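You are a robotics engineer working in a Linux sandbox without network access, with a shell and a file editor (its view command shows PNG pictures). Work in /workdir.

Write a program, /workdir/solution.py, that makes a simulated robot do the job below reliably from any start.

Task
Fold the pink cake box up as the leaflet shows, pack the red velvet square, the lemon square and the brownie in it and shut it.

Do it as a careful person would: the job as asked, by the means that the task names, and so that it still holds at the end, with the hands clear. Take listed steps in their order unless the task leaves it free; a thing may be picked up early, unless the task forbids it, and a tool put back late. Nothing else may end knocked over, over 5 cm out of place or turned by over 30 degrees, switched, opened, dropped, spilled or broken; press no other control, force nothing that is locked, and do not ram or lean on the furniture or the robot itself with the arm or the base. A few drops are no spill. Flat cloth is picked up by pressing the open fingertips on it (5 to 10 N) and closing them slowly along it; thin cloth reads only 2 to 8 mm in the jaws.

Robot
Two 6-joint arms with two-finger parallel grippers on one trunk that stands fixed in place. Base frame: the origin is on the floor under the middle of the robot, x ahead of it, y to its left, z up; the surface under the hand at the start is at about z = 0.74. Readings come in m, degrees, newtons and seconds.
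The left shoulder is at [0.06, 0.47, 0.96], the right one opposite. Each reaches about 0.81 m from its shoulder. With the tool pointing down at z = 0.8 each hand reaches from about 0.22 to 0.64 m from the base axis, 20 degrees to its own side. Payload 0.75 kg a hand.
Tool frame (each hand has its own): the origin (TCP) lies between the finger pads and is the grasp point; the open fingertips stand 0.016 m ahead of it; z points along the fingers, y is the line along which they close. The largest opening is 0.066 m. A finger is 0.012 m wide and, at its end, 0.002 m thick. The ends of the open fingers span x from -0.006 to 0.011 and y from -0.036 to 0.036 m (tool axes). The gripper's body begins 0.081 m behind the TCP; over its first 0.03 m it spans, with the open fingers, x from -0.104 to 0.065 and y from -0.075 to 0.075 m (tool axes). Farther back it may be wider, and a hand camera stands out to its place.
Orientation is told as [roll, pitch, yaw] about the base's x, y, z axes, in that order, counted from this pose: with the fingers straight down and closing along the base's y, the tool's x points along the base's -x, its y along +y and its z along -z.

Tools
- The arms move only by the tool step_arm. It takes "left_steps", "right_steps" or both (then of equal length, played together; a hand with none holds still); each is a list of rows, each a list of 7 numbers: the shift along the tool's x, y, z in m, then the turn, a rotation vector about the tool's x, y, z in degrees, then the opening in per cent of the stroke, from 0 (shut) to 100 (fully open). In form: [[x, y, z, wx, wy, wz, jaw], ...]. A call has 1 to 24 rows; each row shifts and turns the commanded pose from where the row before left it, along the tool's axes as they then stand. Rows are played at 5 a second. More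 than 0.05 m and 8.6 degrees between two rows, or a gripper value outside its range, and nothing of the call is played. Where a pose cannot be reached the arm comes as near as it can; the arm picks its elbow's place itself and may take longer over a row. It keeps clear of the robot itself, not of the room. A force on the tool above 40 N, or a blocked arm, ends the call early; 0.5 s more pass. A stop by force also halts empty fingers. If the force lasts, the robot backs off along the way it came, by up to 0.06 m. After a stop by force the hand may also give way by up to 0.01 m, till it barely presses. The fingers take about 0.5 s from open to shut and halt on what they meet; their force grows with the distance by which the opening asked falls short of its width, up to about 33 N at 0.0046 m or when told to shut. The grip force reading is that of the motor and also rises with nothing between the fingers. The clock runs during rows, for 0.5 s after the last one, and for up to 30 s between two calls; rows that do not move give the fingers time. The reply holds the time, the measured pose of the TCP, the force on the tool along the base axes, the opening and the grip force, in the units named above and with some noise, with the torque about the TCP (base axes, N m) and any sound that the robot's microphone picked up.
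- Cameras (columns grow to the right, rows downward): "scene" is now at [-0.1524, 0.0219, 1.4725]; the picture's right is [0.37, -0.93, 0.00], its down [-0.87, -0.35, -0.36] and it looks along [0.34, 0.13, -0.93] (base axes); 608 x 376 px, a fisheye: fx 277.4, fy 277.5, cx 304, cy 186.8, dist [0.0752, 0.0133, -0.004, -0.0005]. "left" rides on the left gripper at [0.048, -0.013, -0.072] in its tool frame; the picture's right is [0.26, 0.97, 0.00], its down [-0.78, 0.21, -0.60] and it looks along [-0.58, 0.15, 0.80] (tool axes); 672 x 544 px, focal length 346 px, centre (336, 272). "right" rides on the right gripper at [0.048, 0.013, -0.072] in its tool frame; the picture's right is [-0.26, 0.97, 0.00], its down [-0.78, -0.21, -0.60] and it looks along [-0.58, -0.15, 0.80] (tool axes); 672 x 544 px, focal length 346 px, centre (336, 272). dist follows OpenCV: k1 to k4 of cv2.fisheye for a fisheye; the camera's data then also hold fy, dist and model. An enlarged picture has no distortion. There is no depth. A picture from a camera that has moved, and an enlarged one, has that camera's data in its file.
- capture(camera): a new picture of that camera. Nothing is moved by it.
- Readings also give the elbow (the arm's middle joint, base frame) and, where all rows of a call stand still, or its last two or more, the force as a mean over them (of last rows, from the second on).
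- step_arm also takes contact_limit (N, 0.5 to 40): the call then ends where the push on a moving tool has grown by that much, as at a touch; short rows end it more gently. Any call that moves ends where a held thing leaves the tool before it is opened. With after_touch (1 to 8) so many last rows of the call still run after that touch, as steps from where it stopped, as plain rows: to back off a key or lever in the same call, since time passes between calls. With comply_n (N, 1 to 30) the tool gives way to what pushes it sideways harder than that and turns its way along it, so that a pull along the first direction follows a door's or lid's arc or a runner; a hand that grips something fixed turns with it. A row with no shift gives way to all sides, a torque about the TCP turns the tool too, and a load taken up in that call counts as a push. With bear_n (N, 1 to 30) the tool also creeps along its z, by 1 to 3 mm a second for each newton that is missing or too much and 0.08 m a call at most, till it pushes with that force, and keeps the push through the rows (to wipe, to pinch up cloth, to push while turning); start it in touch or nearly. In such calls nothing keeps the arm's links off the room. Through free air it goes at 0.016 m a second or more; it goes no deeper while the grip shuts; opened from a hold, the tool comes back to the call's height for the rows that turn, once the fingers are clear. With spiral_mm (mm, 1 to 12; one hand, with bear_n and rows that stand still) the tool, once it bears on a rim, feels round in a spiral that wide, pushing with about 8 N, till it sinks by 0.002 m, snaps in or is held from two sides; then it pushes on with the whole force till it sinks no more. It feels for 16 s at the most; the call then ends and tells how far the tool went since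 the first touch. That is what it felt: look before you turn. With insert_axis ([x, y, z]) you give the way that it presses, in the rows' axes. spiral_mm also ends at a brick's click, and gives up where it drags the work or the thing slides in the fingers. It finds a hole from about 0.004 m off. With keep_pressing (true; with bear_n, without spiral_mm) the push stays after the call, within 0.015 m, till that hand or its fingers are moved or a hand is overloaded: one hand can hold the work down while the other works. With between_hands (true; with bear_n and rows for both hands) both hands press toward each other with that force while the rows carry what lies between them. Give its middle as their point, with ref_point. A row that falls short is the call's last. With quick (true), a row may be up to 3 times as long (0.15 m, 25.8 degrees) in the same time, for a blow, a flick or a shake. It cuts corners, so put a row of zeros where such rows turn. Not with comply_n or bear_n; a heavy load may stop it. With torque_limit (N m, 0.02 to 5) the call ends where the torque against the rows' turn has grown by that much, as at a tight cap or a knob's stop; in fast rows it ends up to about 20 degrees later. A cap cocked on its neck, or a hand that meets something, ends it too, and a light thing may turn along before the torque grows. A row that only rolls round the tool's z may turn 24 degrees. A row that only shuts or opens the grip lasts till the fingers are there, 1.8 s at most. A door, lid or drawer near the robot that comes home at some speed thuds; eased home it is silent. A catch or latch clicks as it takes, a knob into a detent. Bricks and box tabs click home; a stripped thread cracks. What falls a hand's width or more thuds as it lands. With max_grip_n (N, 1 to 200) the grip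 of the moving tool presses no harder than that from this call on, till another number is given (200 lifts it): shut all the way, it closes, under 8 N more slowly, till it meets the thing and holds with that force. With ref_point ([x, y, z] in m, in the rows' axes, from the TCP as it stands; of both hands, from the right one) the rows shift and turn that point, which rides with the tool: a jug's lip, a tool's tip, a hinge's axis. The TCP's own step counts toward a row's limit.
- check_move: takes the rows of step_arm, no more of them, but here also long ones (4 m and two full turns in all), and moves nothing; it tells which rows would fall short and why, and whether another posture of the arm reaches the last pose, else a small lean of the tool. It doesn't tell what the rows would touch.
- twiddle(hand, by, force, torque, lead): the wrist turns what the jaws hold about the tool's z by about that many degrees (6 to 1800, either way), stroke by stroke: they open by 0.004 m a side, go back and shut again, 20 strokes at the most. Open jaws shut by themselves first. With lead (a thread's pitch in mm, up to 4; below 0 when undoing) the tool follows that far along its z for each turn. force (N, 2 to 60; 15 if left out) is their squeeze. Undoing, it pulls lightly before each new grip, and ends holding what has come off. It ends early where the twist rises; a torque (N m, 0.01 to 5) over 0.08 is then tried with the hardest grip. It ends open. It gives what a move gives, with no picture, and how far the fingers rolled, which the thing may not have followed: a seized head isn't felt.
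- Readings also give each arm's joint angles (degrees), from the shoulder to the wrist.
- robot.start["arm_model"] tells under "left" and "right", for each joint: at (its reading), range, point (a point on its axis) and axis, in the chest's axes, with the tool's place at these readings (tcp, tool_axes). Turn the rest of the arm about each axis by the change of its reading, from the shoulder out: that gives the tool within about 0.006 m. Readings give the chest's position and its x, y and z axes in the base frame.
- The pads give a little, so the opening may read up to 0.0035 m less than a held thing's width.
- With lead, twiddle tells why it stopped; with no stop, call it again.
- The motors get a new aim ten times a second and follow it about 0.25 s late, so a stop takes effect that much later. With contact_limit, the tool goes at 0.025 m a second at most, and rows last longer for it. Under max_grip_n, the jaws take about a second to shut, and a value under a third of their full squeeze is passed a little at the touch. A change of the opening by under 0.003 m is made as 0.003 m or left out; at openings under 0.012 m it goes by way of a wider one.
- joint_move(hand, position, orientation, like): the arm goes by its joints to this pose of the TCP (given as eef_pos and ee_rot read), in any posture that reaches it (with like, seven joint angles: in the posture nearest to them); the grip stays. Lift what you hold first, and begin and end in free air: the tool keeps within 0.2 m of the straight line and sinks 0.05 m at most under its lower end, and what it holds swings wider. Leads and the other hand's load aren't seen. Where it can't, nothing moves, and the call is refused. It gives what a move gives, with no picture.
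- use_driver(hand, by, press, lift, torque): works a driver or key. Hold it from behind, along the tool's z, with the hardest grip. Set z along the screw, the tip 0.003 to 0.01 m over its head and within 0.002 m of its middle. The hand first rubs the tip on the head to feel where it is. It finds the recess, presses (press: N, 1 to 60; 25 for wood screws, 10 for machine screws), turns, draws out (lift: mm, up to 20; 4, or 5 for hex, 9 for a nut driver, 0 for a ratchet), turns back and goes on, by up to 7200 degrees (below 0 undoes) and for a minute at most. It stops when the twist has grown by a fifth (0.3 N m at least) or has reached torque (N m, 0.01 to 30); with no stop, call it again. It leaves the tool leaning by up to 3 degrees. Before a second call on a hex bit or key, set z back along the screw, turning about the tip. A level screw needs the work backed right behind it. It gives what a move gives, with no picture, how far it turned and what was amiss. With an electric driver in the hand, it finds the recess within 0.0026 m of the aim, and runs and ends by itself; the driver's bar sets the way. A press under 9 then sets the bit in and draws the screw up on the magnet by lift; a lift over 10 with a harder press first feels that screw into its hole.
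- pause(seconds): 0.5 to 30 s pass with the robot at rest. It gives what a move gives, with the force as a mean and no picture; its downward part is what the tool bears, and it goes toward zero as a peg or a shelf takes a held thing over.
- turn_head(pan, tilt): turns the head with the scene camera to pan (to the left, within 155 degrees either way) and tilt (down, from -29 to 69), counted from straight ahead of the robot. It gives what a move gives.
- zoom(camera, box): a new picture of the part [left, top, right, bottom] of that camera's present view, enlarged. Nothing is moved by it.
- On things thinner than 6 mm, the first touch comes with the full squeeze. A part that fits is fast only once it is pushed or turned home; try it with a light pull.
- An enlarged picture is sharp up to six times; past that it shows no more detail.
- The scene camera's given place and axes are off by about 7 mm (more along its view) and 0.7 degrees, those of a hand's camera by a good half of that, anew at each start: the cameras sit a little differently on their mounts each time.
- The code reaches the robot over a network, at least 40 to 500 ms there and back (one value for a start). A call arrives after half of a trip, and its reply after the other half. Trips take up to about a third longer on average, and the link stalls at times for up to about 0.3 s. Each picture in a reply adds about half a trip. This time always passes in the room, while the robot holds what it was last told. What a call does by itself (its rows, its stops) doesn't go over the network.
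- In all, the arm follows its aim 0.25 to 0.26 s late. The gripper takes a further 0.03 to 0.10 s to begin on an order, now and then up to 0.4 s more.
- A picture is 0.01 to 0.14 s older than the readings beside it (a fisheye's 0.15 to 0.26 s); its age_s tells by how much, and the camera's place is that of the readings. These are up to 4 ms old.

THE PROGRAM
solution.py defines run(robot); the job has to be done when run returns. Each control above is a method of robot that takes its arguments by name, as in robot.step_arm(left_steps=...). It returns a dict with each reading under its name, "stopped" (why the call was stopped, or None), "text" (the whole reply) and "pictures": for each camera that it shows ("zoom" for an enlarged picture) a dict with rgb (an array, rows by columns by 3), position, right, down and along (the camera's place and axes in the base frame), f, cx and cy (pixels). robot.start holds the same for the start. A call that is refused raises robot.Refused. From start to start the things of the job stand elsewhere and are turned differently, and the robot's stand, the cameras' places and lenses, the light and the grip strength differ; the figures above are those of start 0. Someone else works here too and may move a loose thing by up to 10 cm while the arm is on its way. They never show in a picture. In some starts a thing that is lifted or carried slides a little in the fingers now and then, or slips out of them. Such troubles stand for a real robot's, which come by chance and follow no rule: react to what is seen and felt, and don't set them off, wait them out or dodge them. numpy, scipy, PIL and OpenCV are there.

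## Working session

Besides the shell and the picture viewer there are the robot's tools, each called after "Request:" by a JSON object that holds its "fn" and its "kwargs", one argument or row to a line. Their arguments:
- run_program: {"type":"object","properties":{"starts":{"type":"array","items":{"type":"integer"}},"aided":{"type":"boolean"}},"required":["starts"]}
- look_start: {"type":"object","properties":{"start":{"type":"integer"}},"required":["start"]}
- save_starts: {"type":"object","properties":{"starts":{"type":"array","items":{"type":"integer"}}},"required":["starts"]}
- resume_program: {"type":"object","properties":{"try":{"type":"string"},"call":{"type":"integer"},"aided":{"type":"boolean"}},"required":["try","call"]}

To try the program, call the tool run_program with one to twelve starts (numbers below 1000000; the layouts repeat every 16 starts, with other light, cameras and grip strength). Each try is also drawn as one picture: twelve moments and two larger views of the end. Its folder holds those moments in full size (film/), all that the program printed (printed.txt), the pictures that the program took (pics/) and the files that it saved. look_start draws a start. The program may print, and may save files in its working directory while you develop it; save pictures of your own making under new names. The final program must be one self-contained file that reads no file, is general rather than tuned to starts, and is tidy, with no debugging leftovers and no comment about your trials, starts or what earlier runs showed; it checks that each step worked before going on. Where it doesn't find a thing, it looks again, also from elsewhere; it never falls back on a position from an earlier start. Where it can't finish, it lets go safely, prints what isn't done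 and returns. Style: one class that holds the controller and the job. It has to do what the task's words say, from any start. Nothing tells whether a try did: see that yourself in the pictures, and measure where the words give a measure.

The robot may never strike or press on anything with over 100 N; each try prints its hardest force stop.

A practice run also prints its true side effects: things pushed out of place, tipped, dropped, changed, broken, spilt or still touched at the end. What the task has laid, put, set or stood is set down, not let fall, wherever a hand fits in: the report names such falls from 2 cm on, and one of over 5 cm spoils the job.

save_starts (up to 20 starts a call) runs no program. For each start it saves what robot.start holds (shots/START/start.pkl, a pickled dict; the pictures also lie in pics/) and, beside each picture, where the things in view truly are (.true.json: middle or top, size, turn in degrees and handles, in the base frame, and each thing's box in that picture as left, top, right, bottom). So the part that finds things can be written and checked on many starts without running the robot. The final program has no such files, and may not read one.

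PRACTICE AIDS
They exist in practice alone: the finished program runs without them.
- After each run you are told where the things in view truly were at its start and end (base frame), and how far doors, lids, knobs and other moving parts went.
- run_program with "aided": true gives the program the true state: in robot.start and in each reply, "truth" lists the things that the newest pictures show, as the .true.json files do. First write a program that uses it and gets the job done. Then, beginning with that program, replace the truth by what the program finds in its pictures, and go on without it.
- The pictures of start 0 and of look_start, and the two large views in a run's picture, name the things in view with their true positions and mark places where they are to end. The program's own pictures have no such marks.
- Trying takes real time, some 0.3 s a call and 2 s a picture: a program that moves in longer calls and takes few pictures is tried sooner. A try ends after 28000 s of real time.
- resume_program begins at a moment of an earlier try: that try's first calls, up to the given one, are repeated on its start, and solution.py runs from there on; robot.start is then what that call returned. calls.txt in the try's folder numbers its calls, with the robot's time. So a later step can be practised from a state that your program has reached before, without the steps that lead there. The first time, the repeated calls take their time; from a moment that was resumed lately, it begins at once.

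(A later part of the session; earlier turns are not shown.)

```bash
cd /workdir && cat dev/core.py dev/model.py
```

```text
import numpy as np, cv2, time, pickle
from types import SimpleNamespace as NS
from scipy.spatial.transform import Rotation as Rot
np.set_printoptions(precision=4,suppress=True,linewidth=200)
R0=np.diag([-1.,1,-1]); HANDS=('left','right'); SIDE={'left':1,'right':-1}
TABLE=0.74; CARD=0.0028; TIP=np.array([0.0022,0,0.016]); IDX=[0,1,3,4,5,6]
def rpy2R(a): return Rot.from_euler('xyz',a,degrees=True).as_matrix()@R0
def R2rpy(R): return Rot.from_matrix(R@R0).as_euler('xyz',degrees=True)
def unit(v): v=np.asarray(v,float); return v/np.linalg.norm(v)
def frame(z,y):
    z=unit(z); y=np.asarray(y,float); y=unit(y-z*(y@z)); return np.column_stack([np.cross(y,z),y,z])
def expm(w): return cv2.Rodrigues(np.asarray(w,float))[0]
def logm(R): return Rot.from_matrix(R).as_rotvec()
def rz(d): return expm([0,0,np.radians(d)])
def ortho(M): u,_,vt=np.linalg.svd(M); return u@vt
def camR(c): return ortho(np.column_stack([c['right'],c['down'],c['along']]))
def proj(c,R,p,X):
    Y=(X-p)@R; z=np.maximum(Y[:,2],1e-3); return np.column_stack([c['cx']+c['f']*Y[:,0]/z,c['cy']+c['f']*Y[:,1]/z]),Y[:,2]
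def samp(im,uv): return cv2.remap(im,uv[...,0].astype('f4')-.5,uv[...,1].astype('f4')-.5,cv2.INTER_LINEAR,borderMode=cv2.BORDER_REPLICATE)
STIFF=np.array([70,200,260,12,40,10.])
NCAL=16
CALSD=np.r_[np.radians([1,1,1,2,2,3]),[.003]*3,[.001]*3,np.radians([1,2,5,5])]
class Core:
    def __init__(s,robot):
        s.r=robot; s.last=robot.start; s.arm={}
        for h in HANDS:
            m=robot.start['arm_model'][h]; c=np.array(robot.start['chest position'])
            a=s.arm[h]=NS(q0=np.radians(np.array(m['at'])[IDX]),lim=np.radians(np.array(m['range'])[IDX]),pt=np.array(m['point'])[IDX]+c,
                ax=np.array([unit(m['axis'][i]) for i in IDX]),tcp=np.array(m['tcp'])+c,R=ortho(np.array(m['tool_axes']).T),
                cal=np.zeros(NCAL),force=np.zeros(6),jaw=100.,dir=np.zeros(6),cam=None,
                ff={1:np.radians([.14,1.0,.4,.15,.2,.15]),-1:-np.radians([.14,1.0,.4,.15,.2,.15])})
            a.q=s.joints(h); a.cmd=s.fk(h,a.q)[:2]
    def fk(s,h,q):
        a=s.arm[h]; R=np.eye(3); t=np.zeros(3); P=np.empty((6,3)); A=np.empty((6,3))
        for i in range(6):
            P[i]=R@a.pt[i]+t; A[i]=R@a.ax[i]; R=R@expm(a.ax[i]*(q[i]-a.q0[i])); t=P[i]-R@a.pt[i]
        return R@a.tcp+t,R@a.R,P,A
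    def levers(s,h,q):
        p,R,P,A=s.fk(h,q); M=np.array([P[4]]*3+[p-.09*R[:,2]]*3)-P
        return A[:,0]*M[:,1]-A[:,1]*M[:,0]
    def true(s,h,q,cal=None):
        c=s.arm[h].cal if cal is None else cal
        p,R,P,A=s.fk(h,q+c[:6]+np.r_[0,c[12:16],0]*s.levers(h,q))
        return p+R@(c[6:9]+TIP)+c[9:12],R,P,A
    def ik(s,h,p,R,q,model=None):
        a=s.arm[h]; q=np.array(q,float); model=model or s.true
        for it in range(40):
            t,Q,P,A=model(h,q); e=np.r_[p-t,.2*logm(R@Q.T)]
            if np.linalg.norm(e)<3e-5: break
            J=np.vstack([np.cross(A,t-P).T,.2*A.T]); d=np.linalg.solve(J.T@J+2e-5*np.eye(6),J.T@e)
            q=np.clip(q+d*min(1,.3/np.abs(d).max()),a.lim[:,0]+.04,a.lim[:,1]-.04)
        return q,np.linalg.norm(e)
    def joints(s,h):
        q=np.radians(np.array(s.last[h+'_joint angles'])[IDX]); p,R,P,A=s.fk(h,q)
        J=np.vstack([np.cross(A,p-P).T/1e-4,A.T/5e-4]); e=np.r_[(s.last[h+'_eef_pos']-p)/1e-4,logm(rpy2R(s.last[h+'_ee_rot'])@R.T)/5e-4]
        return q+np.linalg.solve(J.T@J+np.eye(6)/5e-4**2,J.T@e)
    def tip(s,h): return s.true(h,s.joints(h))[:2]
    def aim(s,h): return s.true(h,s.arm[h].q)[:2]
    def sag(s,h,q): return np.radians([0,-2.4,-.6,-1,-1,0])*s.levers(h,q)+np.radians([0,-.72,-.2,0,0,0])
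    def jm(s,h,p,R):
        a=s.arm[h]; ori=R2rpy(R).round(3); p=np.round(p,5)
        s.last=s.r.joint_move(hand=h,position=p.tolist(),orientation=ori.tolist()); a.cmd=(np.array(p),rpy2R(ori)); a.q=s.joints(h); a.dir=np.zeros(6)
    def line(s,h,wps,step,ang):
        a=s.arm[h]; p,R=s.aim(h); q=a.q; jaw=a.jaw; f=a.force; out=[]
        for w in wps:
            P,Q=np.asarray(w[0],float),w[1]; J=w[2] if len(w)>2 else jaw; F=w[3] if len(w)>3 else f; r=logm(R.T@Q)
            n=max(1,int(np.ceil(max(np.linalg.norm(P-p)/step,np.degrees(np.linalg.norm(r))/ang)-.01)))
            for k in range(1,n+1):
                q,e=s.ik(h,p+(P-p)*k/n,R@expm(r*k/n),q)
                if e>.003: raise RuntimeError(f'unreachable {h} {e:.3f} {np.degrees(q).round(0)}')
                out.append((q,jaw+(J-jaw)*k/n,f+(F-f)*k/n))
            p,R,jaw,f=P,Q,J,F
        return out
    def rows(s,h,path):
        a=s.arm[h]; out=[]
        for q,jaw,*f in path:
            a.force=f[0] if f else a.force; dq=q-a.q; a.dir=np.where(np.abs(dq)>np.radians(.03),np.sign(dq),a.dir); a.q=q; a.jaw=jaw
            t,_,P,A=s.true(h,q); push=(np.cross(A,t-P)@a.force[:3]+A@a.force[3:])/STIFF
            p,R=s.fk(h,q+push-s.sag(h,q)+a.ff[1]*(a.dir>0)+a.ff[-1]*(a.dir<0))[:2]; c,C=a.cmd
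            d=C.T@(p-c); w=logm(C.T@R); k=min(1,.0495/(np.linalg.norm(d)+1e-9),.149/(np.linalg.norm(w)+1e-9))
            row=np.round(np.r_[d*k,np.degrees(w*k),jaw],5); out.append(row.tolist()); a.cmd=(c+C@row[:3],C@expm(np.radians(row[3:6])))
        return out
    def play(s,paths,hold=0,**kw):
        n=max(map(len,paths.values()))+hold
        R={h:s.rows(h,p+[p[-1]]*(n-len(p))) for h,p in paths.items()}
        for k in range(0,n,24):
            s.last=s.r.step_arm(**{h+'_steps':v[k:k+24] for h,v in R.items()},**kw)
            if s.last.get('heard'): print('  HEARD',s.last['heard'])
            if s.last['stopped']:
                print('STOP',s.last['stopped'][:60],'k',k,*[(h,s.inB(s.tip(h)[0]),s.last[h+'_ft_force'],s.last[h+'_opening']) for h in paths])
                for h in HANDS: a=s.arm[h]; a.q=s.joints(h); a.cmd=s.fk(h,a.q-s.sag(h,a.q))[:2]; a.force=np.zeros(6)
                raise RuntimeError('stopped')
    def resync(s,h):
        a=s.arm[h]; q=a.q; s.jm(h,*s.fk(h,q-s.sag(h,q))[:2]); a.q=q; a.ff={d:d*np.radians([.14,1.0,.4,.15,.2,.15]) for d in(1,-1)}
    def go(s,left=None,right=None,step=.025,ang=5,hold=0,**kw):
        s.play({h:s.line(h,w,step,ang) for h,w in zip(HANDS,(left,right)) if w},hold,**kw)
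    def settle(s,*hands,tol=.0012,n=4):
        for it in range(n):
            paths={}
            for h in hands:
                a=s.arm[h]; q=s.joints(h); e=a.q-q
                if np.linalg.norm(s.true(h,q)[0]-s.aim(h)[0])<tol: continue
                big=np.abs(e)>np.radians([.04,.04,.06,.12,.12,.3])
                for d in(1,-1): a.ff[d]=a.ff[d]+np.clip(e,-.01,.01)*(a.dir==d)*big*.8
                a.dir=np.where(big,np.sign(e),a.dir); paths[h]=[(a.q,a.jaw)]
            if not paths: break
            s.play(paths,1)
    def err(s,h): return ((s.tip(h)[0]-s.aim(h)[0])*1000).round(1)
    def snap(s,h):
        r=s.r.capture(camera=h); c=r['pictures'][h]; s.truth={t['name'].replace('pink cake box ',''):t for t in r.get('truth',[])}
        c['q']=s.joints(h); c['hand']=h; return c
    # ---- fingers
    def fit_fingers(s,h,pics):
        a=s.arm[h]; c=pics[0]; pt,Rt=s.fk(h,c['q'])[:2]; R=Rt.T@camR(c); p=np.array([.0483,-.0128*SIDE[h],-.0728])
        I=cv2.GaussianBlur(np.median([k['rgb'].max(2) for k in pics],0).astype('f4'),(0,0),.8)
        P=[];T=[]
        for g in(1,-1):
            y=g*.0333
            for d in np.linspace(.002,.04,12):
                P+=[[-.0027-.351*d,y+g*.0955*d,.016-d],[.0071+.202*d,y+g*(.0022+.4385*d),.016-d]]; T+=[[-.351,g*.0955,-1],[.202,g*.4385,-1]]
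            for x in np.linspace(-.001,.005,6): P.append([x,y,.016]);T.append([1,0,0])
        P=np.array(P);T=np.array(T); C=np.column_stack([np.full(len(P),.002),np.sign(P[:,1])*.0345,P[:,2]-.004]); x=np.zeros(6)
        f=lambda x,X:proj(c,expm(x[3:])@R,p+x[:3],X)[0]
        for W in(45,30,15,8,4,3):
            uv=f(x,P); t=f(x,P+T*1e-4)-uv; nn=t[:,::-1]*[-1,1]/np.linalg.norm(t,axis=1)[:,None]; nn*=np.sign(((uv-f(x,C))*nn).sum(1))[:,None]
            k=np.arange(-W-1,W+1.1,.25); v=samp(I,uv[:,None]+nn[:,None]*k[None,:,None]); g=(v[:,8:]-v[:,:-8])*(v[:,:-8]<100); r=k[4:-4][g.argmax(1)]; ok=g.max(1)>20
            J=np.column_stack([((f(x+e*1e-5,P)-uv)*nn).sum(1)/1e-5 for e in np.eye(6)]); d=np.zeros(6); sc=max(W/6,.5); L=np.diag(1/np.array([.004]*3+[.004]*3)**2)
            for it in range(5):
                w=ok/(sc**2+(r-J@d)**2); d=np.linalg.solve((J.T*w)@J+L,(J.T*w)@r-L@x)
            x=x+d
        a.cam=(p+x[:3]-TIP,expm(x[3:])@R); print(h,'fingers',(x[:3]*1e3).round(1),np.degrees(x[3:]).round(2),ok.sum(),'rms',(r-J@d)[ok].std().round(2))
    def campose(s,c,cal=None):
        p,R=s.true(c['hand'],c['q'],cal)[:2]; t,C=s.arm[c['hand']].cam; return R@C,p+R@t
    def B(s,u,v,z=0.): return np.array([s.box[0],s.box[1],TABLE])+s.Rb@(np.array([u,v,z])/1000)
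    @property
    def Rb(s): return expm([0,0,s.box[2]])
    def inB(s,p): return (s.Rb.T@(p-[s.box[0],s.box[1],TABLE])*1000).round(1)
    def calibrate(s,pics):
        for h in HANDS: s.fit_fingers(h,[c for c in pics if c['hand']==h])
        P,N=outline()[:2]; P=P+[0,0,CARD]; obs=[]
        for c in pics:
            R,p=s.campose(c); f=fitcam(c,P,N,s.Rb.T@R,s.Rb.T@(p-s.B(0,0)))
            if f and f['n']>70 and f['n']>.85*f['nok']: obs.append((c,f,np.linalg.cholesky(np.linalg.inv(f['cov']*4+np.diag([.0005]*3+[.002]*3)**2)).T))
        def res(x):
            o=[x[:2*NCAL]/np.tile(CALSD,2)]; Rb=expm([0,0,x[-1]]); b=np.r_[x[-3:-1],TABLE]
            for c,f,L in obs:
                k=HANDS.index(c['hand'])*NCAL; R,p=s.campose(c,x[k:k+NCAL]); o.append(L@np.r_[Rb.T@(p-b)-f['p'],logm(Rb.T@R@f['R'].T)])
            return np.concatenate(o)
        from scipy.optimize import least_squares
        r=least_squares(res,np.r_[np.zeros(2*NCAL),s.box],x_scale=.01,loss='soft_l1',f_scale=2,max_nfev=12); x=r.x
        for k,h in enumerate(HANDS): s.arm[h].cal=x[k*NCAL:(k+1)*NCAL]; print(h,'cal',np.degrees(x[k*NCAL:][:6]).round(1),(x[k*NCAL:][6:12]*1e3).round(1),np.degrees(x[k*NCAL:][12:16]).round(1))
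        s.box=x[-3:]; print('box',s.box[:2],np.degrees(s.box[2]),len(obs),'of',len(pics),'res',r.fun[2*NCAL:].reshape(-1,6).std(0).round(2))
    def tool(s,h,tilt,az,roll):
        """tilt from vertical; az: box-frame heading of the fingers (0=+u, 90=+v; mirrored for the right hand); roll about z (0: jaws close horizontally, camera below)"""
        g=SIDE[h]; return s.Rb@rz(az*g)@expm([0,-np.radians(tilt),0])@R0@rz(roll*g)
    def survey(s):
        pics=[]
        for h in HANDS: s.jm(h,[0.3,0.25*SIDE[h],1.0],rpy2R([0,0,0]))
        for x,y,z,r,p,w in[(-.03,.13,.12,-10,10,0),(-.03,.14,.08,-15,20,-55),(0,.13,.10,-35,15,-30),(.02,.12,.09,-45,0,0),(-.03,.11,.09,-40,-10,30),(-.05,.12,.11,-20,0,60),(-.06,.12,.07,-10,10,20),(-.06,.12,.10,-30,-15,-40)]:
            s.go(**{h:[(s.B(0,0)+[x,y*g,z],rpy2R([r*g,p,0])@rz(w*g))] for h,g in SIDE.items()},hold=1)
            print(s.err('left'),s.err('right'),end=' -> '); s.settle(*HANDS); print(s.err('left'),s.err('right'))
            pics+=[s.snap(h) for h in HANDS]
        s.calibrate(pics)
    def state(s): return dict(arm={h:vars(a) for h,a in s.arm.items()},box=s.box)
def arcpts(c,r,a0,a1,n): return [(c[0]+r*np.cos(a),c[1]+r*np.sin(a)) for a in np.radians(np.linspace(a0,a1,n))]
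def both(H): return H+[(u,-v) for u,v in H[::-1] if v]
PANELS={'base':(None,None,None,both([(-44,108),(44,108)])),
 'front':('base',(-44,0),(0,1),both(arcpts((-102,0),11,0,90,5)+[(-102,105),(-44,105)])),
 'back':('base',(44,0),(0,-1),both([(44,105),(102,105)])),
 'lid':('back',(102,0),(0,-1),both([(102,97.2),(186.2,97.2)])),
 'flap':('lid',(186.2,0),(0,-1),both([(186.2,92)]+arcpts((216.3,70.5),21.5,90,0,6)))}
for g,k in((1,'L'),(-1,'R')):
    for n,par,v,H in[('fear','front',105,[(-99.3,105),(-99.3,119),(-84.3,144),(-50.8,144),(-47.2,140.5),(-47.2,105)]),
      ('bear','back',105,[(47.2,105),(47.2,140.5),(50.8,144),(84.3,144),(99.3,119),(99.3,105)]),
      ('wing','lid',97.2,[(104.6,97.2),(105.7,106),(109.3,115),(122.3,131),(141,145),(162.8,145),(178.8,97.2)]),
      ('outer','base',108,[(-45.3,108),(-45.3,166),(45.3,166),(45.3,108)]),('top',k+'outer',166,[(-41.6,166),(-41.6,173),(41.6,173),(41.6,166)]),
      ('inner',k+'top',173,[(-41.6,173),(-38.6,227.6),(38.6,227.6),(41.6,173)])]:
        PANELS[k+n]=(par,(0,g*v),(g,0),[(u,g*w) for u,w in H][::g])
def poses(ang):
    T={'base':(np.eye(3),np.zeros(3))}
    for n,(par,p,a,_) in PANELS.items():
        if par:
            R,t=T[par]; Q=expm(np.radians(ang.get(n,0))*np.array([*a,0.])); c=np.array([*p,1.4]); T[n]=(R@Q,t+R@(c-Q@c))
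    return T
def sind(a): return np.sin(np.radians(a))
def cosd(a): return np.cos(np.radians(a))
class Job(Core):
    def ori(s,h,lean,x=None,y=None):
        """lean: (u,v) degrees by which the wrist stands off the vertical (v outward); x or y: wanted direction of that tool axis (left hand's terms)"""
        t=np.hypot(*lean); z=-np.array([lean[0]*sind(t)/max(t,1e-9),lean[1]*sind(t)/max(t,1e-9),cosd(t)])
        R=frame(z,np.cross(z,x) if y is None else y); M=np.diag([1.,SIDE[h],1]); return s.Rb@M@R@M
    def W(s,h,p,R,jaw=0,d=None,finger=0):
        """waypoint that puts the fingertip (its corner foremost along d) at box point p (v mirrored)"""
        m=np.array([1,SIDE[h],1]); o=np.zeros(3)
        if d is not None:
            k=R.T@s.Rb@(unit(d)*m); o=np.clip(k*8,-1,1)*[.0049,.0022+jaw*.00033,0]
            if finger: o[1]=-np.sign(k[1])*jaw*.00033
        return (s.B(*(np.array(p,float)*m))-R@o,R,jaw)
    def fly(s,z=150,**goals):
        paths={}
        for h,w in goals.items():
            a=s.arm[h]; p,R=s.aim(h); P,Q,jaw=w; top=TABLE+z/1000
            up=s.line(h,[([p[0],p[1],max(top,p[2])],R)],.04,8); P1=np.array([P[0],P[1],max(top,P[2])]); q1=s.solve(h,P1,Q); q0=up[-1][0]
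            n=int(max(np.abs(q1-q0).max()/.11,np.linalg.norm(P1[:2]-p[:2])/.035,2))+1; mid=[]
            for k in range(1,n+1):
                q=q0+(q1-q0)*k/n; t=s.true(h,q0)[0]; mid.append((s.ik(h,t+(P1-t)*k/n,s.true(h,q)[1],q)[0],jaw))
            keep=a.q; a.q=mid[-1][0]; down=s.line(h,[w],.03,8); a.q=keep; paths[h]=up+mid+down
        s.play(paths,1)
    def solve(s,h,p,R):
        best=None
        for roll in(-2,0,2):
            q,e=s.ik(h,p,R,np.r_[np.radians([45,10,85,0,60]),roll]*[SIDE[h]*0+1,1,1,1,1,1])
            if best is None or e+1e-4*abs(q[3])<best[0]: best=(e+1e-4*abs(q[3]),q)
        if best[0]>.003: raise RuntimeError(f'unreachable {h} {best[0]:.3f} {p} {np.degrees(best[1]).round(0)}')
        return best[1]
    def press(s,F=12,**spots):
        s.fly(z=spots.pop('z',100),**{h:s.W(h,(u,v,14),R,jaw,(0,0,-1)) for h,(u,v,R,jaw) in spots.items()}); s.settle(*spots,tol=.002)
        s.go(step=.004,**{h:[s.W(h,(u,v,2),R,jaw,(0,0,-1))] for h,(u,v,R,jaw) in spots.items()})
        for h in spots: s.arm[h].force=np.array([0,0,-F,0,0,0.])
        s.play({h:[(s.arm[h].q,s.arm[h].jaw)] for h in spots},2)
    def lift(s,*hands,z=25):
        for h in hands: s.arm[h].force=np.zeros(6)
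        s.go(step=.008,**{h:[(s.aim(h)[0]+[0,0,z/1000],s.aim(h)[1])] for h in hands})
    def slide(s,goal):
        spot=lambda h:(0,125,s.ori(h,(0,20),x=(-1,0,0)),0); s.press(**{h:spot(h) for h in HANDS}); b0=s.box.copy(); W={h:[] for h in HANDS}
        for k in np.linspace(.2,1,5):
            s.box=b0+(np.array(goal)-b0)*k
            for h in HANDS: u,v,R,_=spot(h); W[h].append(s.W(h,(u,v,2),R,0,(0,0,-1)))
        s.go(step=.004,hold=2,**W); s.lift(*HANDS)
    def state(s): return dict(super().state(),**{k:getattr(s,k) for k in('ang','off') if hasattr(s,k)})
```

```bash
cd /workdir && cat dev/steps.py
```

```text
UP=np.array([0,0,1.]); FREE=np.zeros(6)
def vec(s,h,v): return s.Rb@(np.asarray(v,float)*[1,SIDE[h],1])
def prise(s,h,edge,w,span,top,side=0,flip=1,N=18,grip=14,lift=6,show=None):
    """one finger bears on the card by the crease, the other squeezes the free edge, and the hand rolls over"""
    w=np.array([*w,0.]); ax=vec(s,h,w); hinge=np.cross(ax,UP); c=np.array([*edge,2.8])-w*(span-2)
    t=np.cross(w,UP); R1=s.ori(h,t[:2]*side,y=w*flip); z0=4.9*abs(sind(side))
    def W(th,z,op,jaw,N,f):
        R=expm(hinge*np.radians(th))@R1; y=expm(hinge*np.radians(th))@ax; p=s.B(*((c+[0,0,z+z0])*[1,SIDE[h],1]))+y*op/2000
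        n=np.cross(hinge,y); Fi=-N*UP-f*n; return (p,R,jaw,np.r_[Fi+f*n,np.cross(y*op/2000,f*n-Fi)])
    jaw=span/.66; th0=-np.degrees(np.arcsin(2.8/span))
    s.fly(z=70,**{h:W(th0,7,span,jaw,0,0)[:3]}); s.settle(h,tol=.0008)
    s.go(**{h:[W(th0,-.3,span,jaw,0,0),W(th0,-.3,span,jaw,N,-3)]},step=.002,hold=1); show and show('down')
    s.go(**{h:[W(th0,-.3,span-2,0,N,-2)]},hold=6,max_grip_n=grip); show and show('shut')
    for A in ([[4,8,12],[16,20,24],[28,32,36],[40,44,48],[52]] if show else [np.arange(4,top+1,4)]):
        if A[0]>top: break
        s.go(**{h:[W(th0+a,0,span-2,0,N,lift*min(1,a/15)) for a in A]},ang=2); show and show(A[0])
    s.go(**{h:[W(th0+a,0,span-2,0,N*k,0) for a,k in((top*.7,.8),(top*.3,.5))]+[W(th0+top*.3,1,span,jaw,0,0),W(th0+top*.3,3,span,100,0,0),W(th0+top*.3,40,span,100,0,0)]},step=.01,ang=3); show and show('off')
def pinto(s,h,u,v,lean,F=16,**axis): s.press(F=F,**{h:(u,v,s.ori(h,lean,**axis),0)})
def onpanel(s,h,name,p,ang,R=None):
    Q,t=poses(ang)[name]; M=np.diag([1.,SIDE[h],1]); return s.B(*(M@(Q@p+t))),s.Rb@M@Q@R@M
def wrench(s,h,F): return np.r_[vec(s,h,F),0,0,0]
def unpin(s,o,*moves):
    a=s.arm[o]; p,R=s.aim(o); s.go(**{o:[(p,R,a.jaw,FREE)]},hold=1); s.go(**{o:[(p+vec(s,o,m)/1000,R) for m in moves]})
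def backwall(s,h,top=148,show=None):
    o=HANDS[h=='left']; pinto(s,o,4,-20,(-28,20),F=18,y=(1,0,0))
    def G(th,load=1):
        e=np.interp(th,[10,30,60,90,150],[53,42,28,12,-30]); k=np.interp(th,[10,60,110,150],[8,32,32,22])
        F=[np.interp(th,[5,20,60,75,90,105,125,150],f) for f in([0,-1.5,-4.5,-4.5,-3.5,-2,-1,0],[0,4,0,-5,-11,-12,-10,-8])]
        p,R=onpanel(s,h,'Lwing',np.array([140,119,1.4]),dict(back=th,lid=np.interp(th,[0,20,110,150],[0,5,6,12])*load,Lwing=e),frame((-sind(k),-cosd(k),0),(0,0,1)))
        return p,R,0,wrench(s,h,(F[0],0,F[1]))*load
    R=s.ori(h,(0,46),y=(0,0,1)); W=lambda u,v,z,F=0:s.W(h,(u,v,z),R,70,(0,0,-1))+(np.r_[0,0,-F,0,0,0],)
    s.fly(z=70,**{h:W(150,156,7)[:3]}); s.settle(h)
    s.go(**{h:[W(150,155,0),W(150,153,0,3),W(150,136,0,3),W(148,130,8),W(144,124,20),W(142,116,20)]},step=.003,hold=1)
    s.go(**{h:[G(10,0)]},step=.003,hold=5,max_grip_n=20); show and show('grip')
    s.go(**{h:[G(a) for a in(15,20,30,40,50,60,70,80,90)]},step=.008,ang=4,hold=1); show and show(90)
    unpin(s,o,(-3,2,6),(-34,25,70),(-34,230,80)); show and show('unpin')
    s.go(**{h:[G(a) for a in np.linspace(98,top,8)]},step=.008,ang=4,hold=1); show and show(top)
    s.go(**{h:[G(a,max(.15,(a-95)/(top-95))) for a in np.linspace(top-8,96,7)]},step=.008,ang=4,hold=1); show and show('back')
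    p,R=s.aim(h); s.go(**{h:[(p,R,100,FREE)]},hold=3); s.go(**{h:[(p-R[:,2]*.08,R)]}); show and show('off')
def rollwall(s,h,a0,top,V=70,side=14,show=None):
    """pinch the front wall and roll it about its crease"""
    def Rl(l): return expm(vec(s,h,(0,1,0))*SIDE[h]*np.radians(l))@s.ori(h,(0,side),y=(1,0,0))
    l0=max(-14,a0-90); E=np.array([-44-58*cosd(a0),1.4+58*sind(a0)]); up=np.array([sind(l0),cosd(l0)]); y=np.array([cosd(l0),-sind(l0)])
    depth=min(26,(E[1]-3)/up[1]); tip=E-up*depth-y*4; W=lambda p,jaw,l=l0,F=(0,0,0),M=0:(s.B(p[0],V*SIDE[h],p[1]),Rl(l),jaw,np.r_[vec(s,h,F),vec(s,h,(0,1,0))*SIDE[h]*M])
    s.fly(z=90,**{h:W(tip+y*28+up*(depth+12),100)[:3]}); s.go(**{h:[W(tip+y*28,100)]},step=.008,hold=1); show and show('in')
    r=58-depth; P=lambda th:np.array([-44-r*cosd(th),1.4+r*sind(th)]); t0=90+l0-5
    s.go(**{h:[W(P(t0),0)]},step=.005,hold=5,max_grip_n=25); show and show('grip')
    def G(th,k=1):
        l=min(46,th-90+6*k); op=np.interp(th,[128,135,150],[0,9,16]); q=np.interp(th,[100,130],[0,1]); y=np.array([cosd(l),-sind(l)])
        return W(P(th)+y*(op/2-1.4)*(op>0),op/.66,l,(2*k,0,-(10+5*q)*max(k,.3)),.3*k*(1-q))
    for A in np.array_split(np.arange(t0,top+1,5),4):
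        s.go(**{h:[G(a) for a in A]},ang=3,hold=1); show and show('%d'%A[-1])
    end=.63*(top-15); s.go(**{h:[G(a,(a-end)/(top-end)) for a in np.linspace(top,end,8)]},ang=4,hold=1); show and show('back')
    p,R=s.aim(h); s.go(**{h:[(p,R,50,FREE)]},hold=2); s.go(**{h:[(p-R[:,2]*.07,R)]}); show and show('off')
def ear(s,h,front,top=135,show=None):
    g=-1 if front else 1; wall='front' if front else 'back'; th=s.ang[wall]
    def G(e,r=29,gap=0,z=18):
        Q,t=poses({wall:th+6*cosd(e)*(gap==0)})[wall]; R=s.ori(h,(np.interp(e,[0,70,150],[6,6,10] if front else [12,0,-8]),42),x=(-1,0,0))
        n=Q@[0,-sind(e),cosd(e)]; p=Q@(np.array([g*(44+z),105+r*cosd(e),1.4+r*sind(e)]))+t-n*(1.4+gap)
        return s.W(h,p,R,0,n*[1,1,0])+(wrench(s,h,n*2.5*(gap==0)*min(1,e/15)),)
    s.fly(z=70,**{h:G(0,56,20)[:3]}); s.go(**{h:[G(0,29,16)]},step=.01); show and show('at')
    for A in((0,15,30,45),(60,75,90),(105,120,top)):
        s.go(**{h:[G(a) for a in A]},step=.005,hold=1); show and show(A[-1])
    s.go(**{h:[G(a)[:3]+(FREE,) for a in(120,105,90,75)]+[G(65,29,8),G(65,45,45)]},step=.008); show and show('off')
def home(s,*hands):
    for h in hands: s.arm[h].force=FREE
    s.fly(z=90,**{h:s.W(h,(-20,270,130),s.ori(h,(5,10),x=(-1,0,0))) for h in hands})
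def hold(s,o,v=52,F=16,jaw=100):
    """both fingertips bear on the floor between the standing walls"""
    W=lambda z,v=v:s.W(o,(2-.25*z,v,z),s.ori(o,(-16,0),x=(1,.6*(v>200),0)),jaw)
    s.fly(z=90,**{o:W(85,230)}); s.go(**{o:[W(85),W(14)]},step=.02,hold=1); s.settle(o,tol=.002); s.go(**{o:[W(3.5),W(3.5)+(np.r_[0,0,-F,0,0,0],)]},step=.004,hold=2)
    return lambda:s.go(**{o:[W(4)+(FREE,),W(20),W(85),W(85,230)]},step=.02)
def edgelift(s,h,top=50,show=None):
    R=s.ori(h,(0,14),x=(-1,0,0)); W=lambda v,z,F=(0,0,0):s.W(h,(-20,v,z),R,60,(0,-1,0),1)+(wrench(s,h,F),)
    s.fly(z=70,**{h:W(234,8)[:3]}); s.settle(h)
    s.go(**{h:[W(233,0),W(232,0,(0,0,-2)),W(227,0,(0,-2,-2)),W(227,0,(0,-7,0))]},step=.003,hold=1); show and show('in')
    for A in np.array_split(np.arange(3,top+1,3),3):
        s.go(**{h:[W(108+119*cosd(a),119*sind(a)-a*.05,(0,-6*cosd(a)-1.5*sind(a),1.5*cosd(a)-3*sind(a))) for a in A]},step=.005); show and show(A[-1])
    s.go(**{h:[W(108+119*cosd(a),119*sind(a)-4) for a in(35,25)]+[W(240,40),W(240,70)]},step=.015); show and show('off')
def sidewall(s,h,a0,show=None):
    def G(a,b,gap=0,r=36):
        Q,t=poses(dict(Louter=a,Ltop=b/2,Linner=b/2))['Linner']; p=Q@[0,173+r,-gap]+t; n=Q[:,2]
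        l=np.interp(b,[12,90,130,170],[36,28,16,4]); R=s.ori(h,(np.interp(b,[110,170],[0,-14]),l),x=(-1,0,0)); l=np.radians(l)
        op=(b>20)*min(66,(np.interp(b,[30,60,90,120,180],[132,122,113,111,110])-p[1])/np.cos(l)); k=np.interp(b,[50,130],[2.2,0])
        y=R[:,1]*np.sign(R[:,1]@vec(s,h,(0,1,0))); return (s.B(*(p*[1,SIDE[h],1]))+y*(op/2+k)/1000,R,op/.66,wrench(s,h,n*(gap==0)*np.interp(b,[12,25,110,150],[1.5,3,3,1])))
    s.fly(z=70,**{h:G(a0,0,14,68)[:3]}); s.settle(h); s.go(**{h:[G(a0,0,12,44),G(a0,0,1,44)]},step=.008); show and show('under')
    for A in([(a,12,0,np.interp(a,[a0,70],[44,36])) for a in np.linspace(a0+10,60,4)],[(75,12),(90,12)],[(92,b) for b in(21,30,45,60)],[(92,b) for b in(75,90)],[(91,b) for b in(105,120)],[(90,b) for b in(135,150)],[(90,b) for b in(165,180)]):
        s.go(**{h:[G(*a) for a in A]},step=.006,hold=1); show and show('%d,%d'%A[-1][:2])
    p,R=s.aim(h); s.go(**{h:[(p,R,0,FREE)]},hold=6,max_grip_n=20); show and show('squeeze')
    s.go(**{h:[(p,R,30)]},hold=3); show and show('open'); s.lift(h,z=60); show and show('off')
def seat(s,h,F=14):
    R=s.ori(h,(-10,0),x=(0,1,0)); W=lambda z,F=0:s.W(h,(0,101,z),R,0)+(np.r_[0,0,-F,0,0,0],)
    s.fly(z=90,**{h:W(75)[:3]}); s.settle(h); s.go(**{h:[W(64),W(60,F)]},step=.002,hold=3); s.go(**{h:[W(62),W(90)]},step=.01)
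def pushwall(s,h,front,to=93,show=None):
    g=-1 if front else 1; a0=s.ang['front' if front else 'back']; R=s.ori(h,(0,22),x=(-1,0,0))
    def G(a,gap=0,F=0):
        n=np.array([-g*sind(a),0,cosd(a)]); return s.W(h,np.array([g*(44+45*cosd(a)),65,1.4+45*sind(a)])-n*(1.4+gap),R,0,n*[1,1,0])+(wrench(s,h,n*F),)
    s.fly(z=90,**{h:G(a0,24)[:3]}); s.go(**{h:[G(a0,0),G(a0+10,0,3),G(to,0,6)]},step=.004,hold=2); show('pushed')
    s.go(**{h:[G(80,0),G(a0,24)]},step=.005); show('off'); s.lift(h,z=50)
def scoop(s,h,top=80,show=None):
    W=lambda v,z,l=38,F=(0,0,0):s.W(h,(-8,v,z),s.ori(h,(6,l),x=(-1,0,0)),100,(0,0,-1))+(wrench(s,h,F),)
    s.fly(z=70,**{h:W(238,6)[:3]}); s.settle(h,tol=.0007)
    s.go(**{h:[W(232,3),W(224,3,F=(0,-1,0))]},step=.003,hold=1); show and show('224'); s.go(**{h:[W(222,8,F=(0,-2,1)),W(218,18,F=(0,-2,2))]},step=.003); show and show('under')
    for A in np.array_split(np.arange(14,top+1,6),2):
        s.go(**{h:[W(108+np.interp(a,[10,40],[109,102])*cosd(a),np.interp(a,[10,40],[109,102])*sind(a),np.interp(a,[0,30,80],[38,44,34]),(0,-2*sind(a),2*cosd(a))) for a in A]},step=.006,hold=1); show and show(A[-1])
    s.go(**{h:[W(108+102*cosd(a),102*sind(a),38) for a in(60,45,30)]+[W(250,70,38)]},step=.015); show and show('off')
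def curl(s,h,top=70,show=None):
    W=lambda v,z,F=(0,0,0),l=12:s.W(h,(-20,v,z),s.ori(h,(0,l),x=(-1,0,0)),70,(0,-1,0),1)+(wrench(s,h,F),)
    A=lambda a,d,N:W(173+54.6*cosd(a)-d*.3*np.clip((72-a)/50,0,1),max(0,54.6*sind(a)-d),(0,-N*cosd(a)-2.5*sind(a),2.5*cosd(a)*min(1,a/10)-N*sind(a)))
    s.fly(z=70,**{h:W(233,8)[:3]}); s.settle(h)
    s.go(**{h:[W(232,0),W(231,0,(0,0,-2)),W(227,0,(0,-2,-2)),W(227,0,(0,-7,0))]},step=.003,hold=1); show and show('in')
    s.go(**{h:[A(a,.5,7) for a in range(3,28,3)]},step=.005); show and show(27)
    s.go(**{h:[A(15,0,0),W(233,8),W(232,1)]},step=.005); show and show('again')
    for B in np.array_split(np.arange(8,top+1,4),2):
        s.go(**{h:[A(a,6,np.interp(a,[20,60],[7,2])) for a in B]},step=.005); show and show(B[-1])
    s.go(**{h:[A(a,6,0)[:3]+(FREE,) for a in(55,40)]+[W(235,30)]},step=.01); show and show('off')
def chain(a,t,i,r,gap=0):
    Q,o=poses(dict(Louter=a,Ltop=t,Linner=i))['Linner']; return Q@[0,173+r,-gap]+o,Q[:,2]
def scoop(s,h,top=70,show=None):
    def G(a,t,i,r,gap=0,F=2):
        p,n=chain(a,t,i,r,gap); return s.W(h,p,s.ori(h,(6,40),x=(-1,0,0)),100,(0,-1,0),1)+(wrench(s,h,n*F),)
    s.fly(z=70,**{h:G(0,0,20,72,0,0)[:3]}); s.go(**{h:[G(0,0,12,45,0,0),G(0,0,30,22,0,0)]},step=.005); show and show('under')
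    for A in np.array_split(np.arange(0,top+1,7),2):
        s.go(**{h:[G(a,6,np.interp(a,[0,15],[42,48]),20) for a in A]},step=.006,hold=1); show and show(A[-1])
    s.go(**{h:[G(a,0,i,20,0,0) for a,i in((55,42),(35,38))]+[G(25,0,30,30,12,0),G(25,0,30,50,25,0)]},step=.012); show and show('off')
def sidewall(s,h,a0,i0,show=None):
    def G(a,t,i,r,gap=0,F=3):
        p,n=chain(a,t,i,r,gap); phi=a+t+i
        l=np.interp(phi,[100,180,220,260],[36,28,16,4]); R=s.ori(h,(np.interp(phi,[200,260],[0,-14]),l),x=(-1,0,0)); l=np.radians(l)
        op=np.clip((np.interp(phi,[110,150,180,230,250,270],[120,128,124,120,113,110])-p[1])/np.cos(l),0,66)*(phi>115); k=np.interp(phi,[140,220],[2.2,0])
        y=R[:,1]*np.sign(R[:,1]@vec(s,h,(0,1,0))); return (s.B(*(p*[1,SIDE[h],1]))+y*(op/2+k)/1000,R,op/.66,wrench(s,h,n*F*(gap==0)))
    s.fly(z=70,**{h:G(a0,0,i0,68,14)[:3]}); s.go(**{h:[G(a0,0,i0,42,12),G(a0,0,i0,42,1)]},step=.008)
    for A in([(a0+10,4,i0+3,42,0,1),(55,6,18,40,0,2),(70,8,20,40),(88,10,22,40)],[(90,22,32,42),(90,35,35,43),(86,50,40,44)],[(82,62,45,45),(80,72,52,46)],[(80,78,60,47),(84,82,68,48)],[(88,85,78,49,0,1)]):
        s.go(**{h:[G(*a) for a in A]},step=.006,hold=1); show and show('%d,%d,%d'%A[-1][:3])
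    s.go(**{h:[G(90,85,95,49,0,0)[:2]+(0,FREE)]},step=.003,hold=6,max_grip_n=200); show and show('squeeze %.4f %.0f'%(s.last[h+'_opening'],s.last[h+'_grip_force']))
    p,R=s.aim(h); s.go(**{h:[(p,R,30)]},hold=3); show and show('open'); s.lift(h,z=70); show and show('off')
def twist(s,h,name,p,R,stages,depth=25,grip=25,jaw=60,z=150,show=None):
    """pinch a panel at p and carry it through stages (angles, lag, force, moment)"""
    par,_,axis,_=PANELS[name]; p=np.array([*p,1.4]); M=np.diag([1.,SIDE[h],1])
    def G(ang,lag=0,F=(0,0,0),m=0,back=0,jaw=0):
        A=dict(s.ang,**ang); P,Q=onpanel(s,h,name,p-R[:,2]*back,A,R); w=s.Rb@M@poses(A)[name][0]@[*axis,0]*SIDE[h]
        return P,expm(w*np.radians(lag))@Q,jaw,np.r_[vec(s,h,F),w*m]
    s.fly(z=z,**{h:G({},back=depth+14,jaw=jaw)[:3]}); s.go(**{h:[G({},jaw=jaw)]},step=.01,hold=1); s.settle(h,n=2)
    s.go(**{h:[G({})]},hold=5,max_grip_n=grip); show and show('grip')
    for S in stages:
        s.go(**{h:[G(*a) for a in S]},step=.008,ang=4,hold=1); show and show(str(S[-1][0]))
    p,R=s.aim(h); s.go(**{h:[(p,R,40,FREE)]},hold=2); s.go(**{h:[(p-R[:,2]*(depth+20)/1000,R)]}); show and show('off')
def standfront(s,h,show=None):
    a=s.ang['front']; D=(0,0,-7)
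    twist(s,h,'front',(-77,45),frame((cosd(12),-sind(12),0),(0,0,-1)),[[(dict(front=a+5),3,(0,0,-3),.1),(dict(front=80),6,D,.2),(dict(front=92),9,D,.35)],[(dict(front=90),0,(0,0,-3),0)]],show=show)
def standback(s,h,show=None):
    a=s.ang['back']
    twist(s,h,'flap',(216,30),frame((-cosd(25),-sind(25),0),(0,0,1)),[[(dict(back=a+5),0,(-1,0,-2)),(dict(back=82,lid=2),0,(-1.5,0,-7)),(dict(back=92,lid=5),0,(-2,0,-8))],[(dict(back=90,lid=0),0,(0,0,-2))]],z=215,show=show)
def wingroll(s,h,top=140,show=None):
    e=s.ang['LR'[h=='right']+'wing']; s.ang['Lwing'],keep=e,s.ang['Lwing']; D=(0,0,-5); end=.63*(top-15)
    twist(s,h,'Lwing',(150,125),frame((-cosd(22),-sind(22),0),(0,0,1)),[[(dict(Lwing=a),8,D,.15) for a in A] for A in np.array_split(np.linspace(e+10,top,14),2)]+[[(dict(Lwing=a),8*k,(0,0,-2-3*k),.15*k) for k in(.75,.5,.25,0) for a in[end+k*(top-end)]]],z=215,show=show)
def flaproll(s,h,top=90,show=None):
    D=(1,0,-7); end=.63*(top-15)
    twist(s,h,'flap',(214,20),frame((-cosd(15),-sind(15),0),(0,0,1)),[[(dict(flap=a,lid=3),min(9,a),D,.35*min(1,a/20)) for a in A] for A in np.array_split(np.linspace(6,top,12),2)]+[[(dict(flap=end+k*(top-end)),9*k,(0,0,-2-5*k),.35*k) for k in(.75,.5,.25,0)]],z=215,show=show)
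def crimp(s,h,name,a0,at,lean,r=42,flip=1,M=.3,z=215,show=None):
    """fold a lid panel flat: one finger sweeps it round, the other backs the lid"""
    _,c,axis,_=PANELS[name]; axis=np.array([*axis,0.]); out=np.cross(axis,UP); c=np.array([*c,1.4])+np.abs(axis)*at; R=frame(-out*cosd(lean)-np.abs(axis)*sind(lean),(0,0,flip))
    def G(a,gap=0,load=1):
        n=-out*sind(a)+UP*cosd(a); p=c+r*(out*cosd(a)+UP*sind(a))-n*(1.4+gap)-UP*np.interp(a,[60,100],[2.2,0]); rear=np.interp(a,[100,125,165],[-8,-4,0]); op=np.clip(p[2]-rear,0,66)
        P,Q=onpanel(s,h,'lid',p-UP*op/2,s.ang,R); f=poses(s.ang)['lid'][0]@(n*[1,1,a<90])*M*1000/r*load*(gap==0)*min(1,(a-a0)/40); return P,Q,op/.66,wrench(s,h,f)
    s.fly(z=z,**{h:G(a0,22)[:3]}); s.go(**{h:[G(a0,1)]},step=.008); s.settle(h,n=2); show and show('at')
    for A in np.array_split(np.linspace(a0+8,172,12),3):
        s.go(**{h:[G(a) for a in A]},step=.006,hold=1,max_grip_n=200); show and show('%d'%A[-1])
    p,Q=s.aim(h); s.go(**{h:[(p,Q,0,FREE)]},hold=5); show and show('flat %.4f'%s.last[h+'_opening'])
    s.go(**{h:[G(a,0,0) for a in(160,145,130,115,100)]+[G(95,30)]},step=.008); show and show('off')
```

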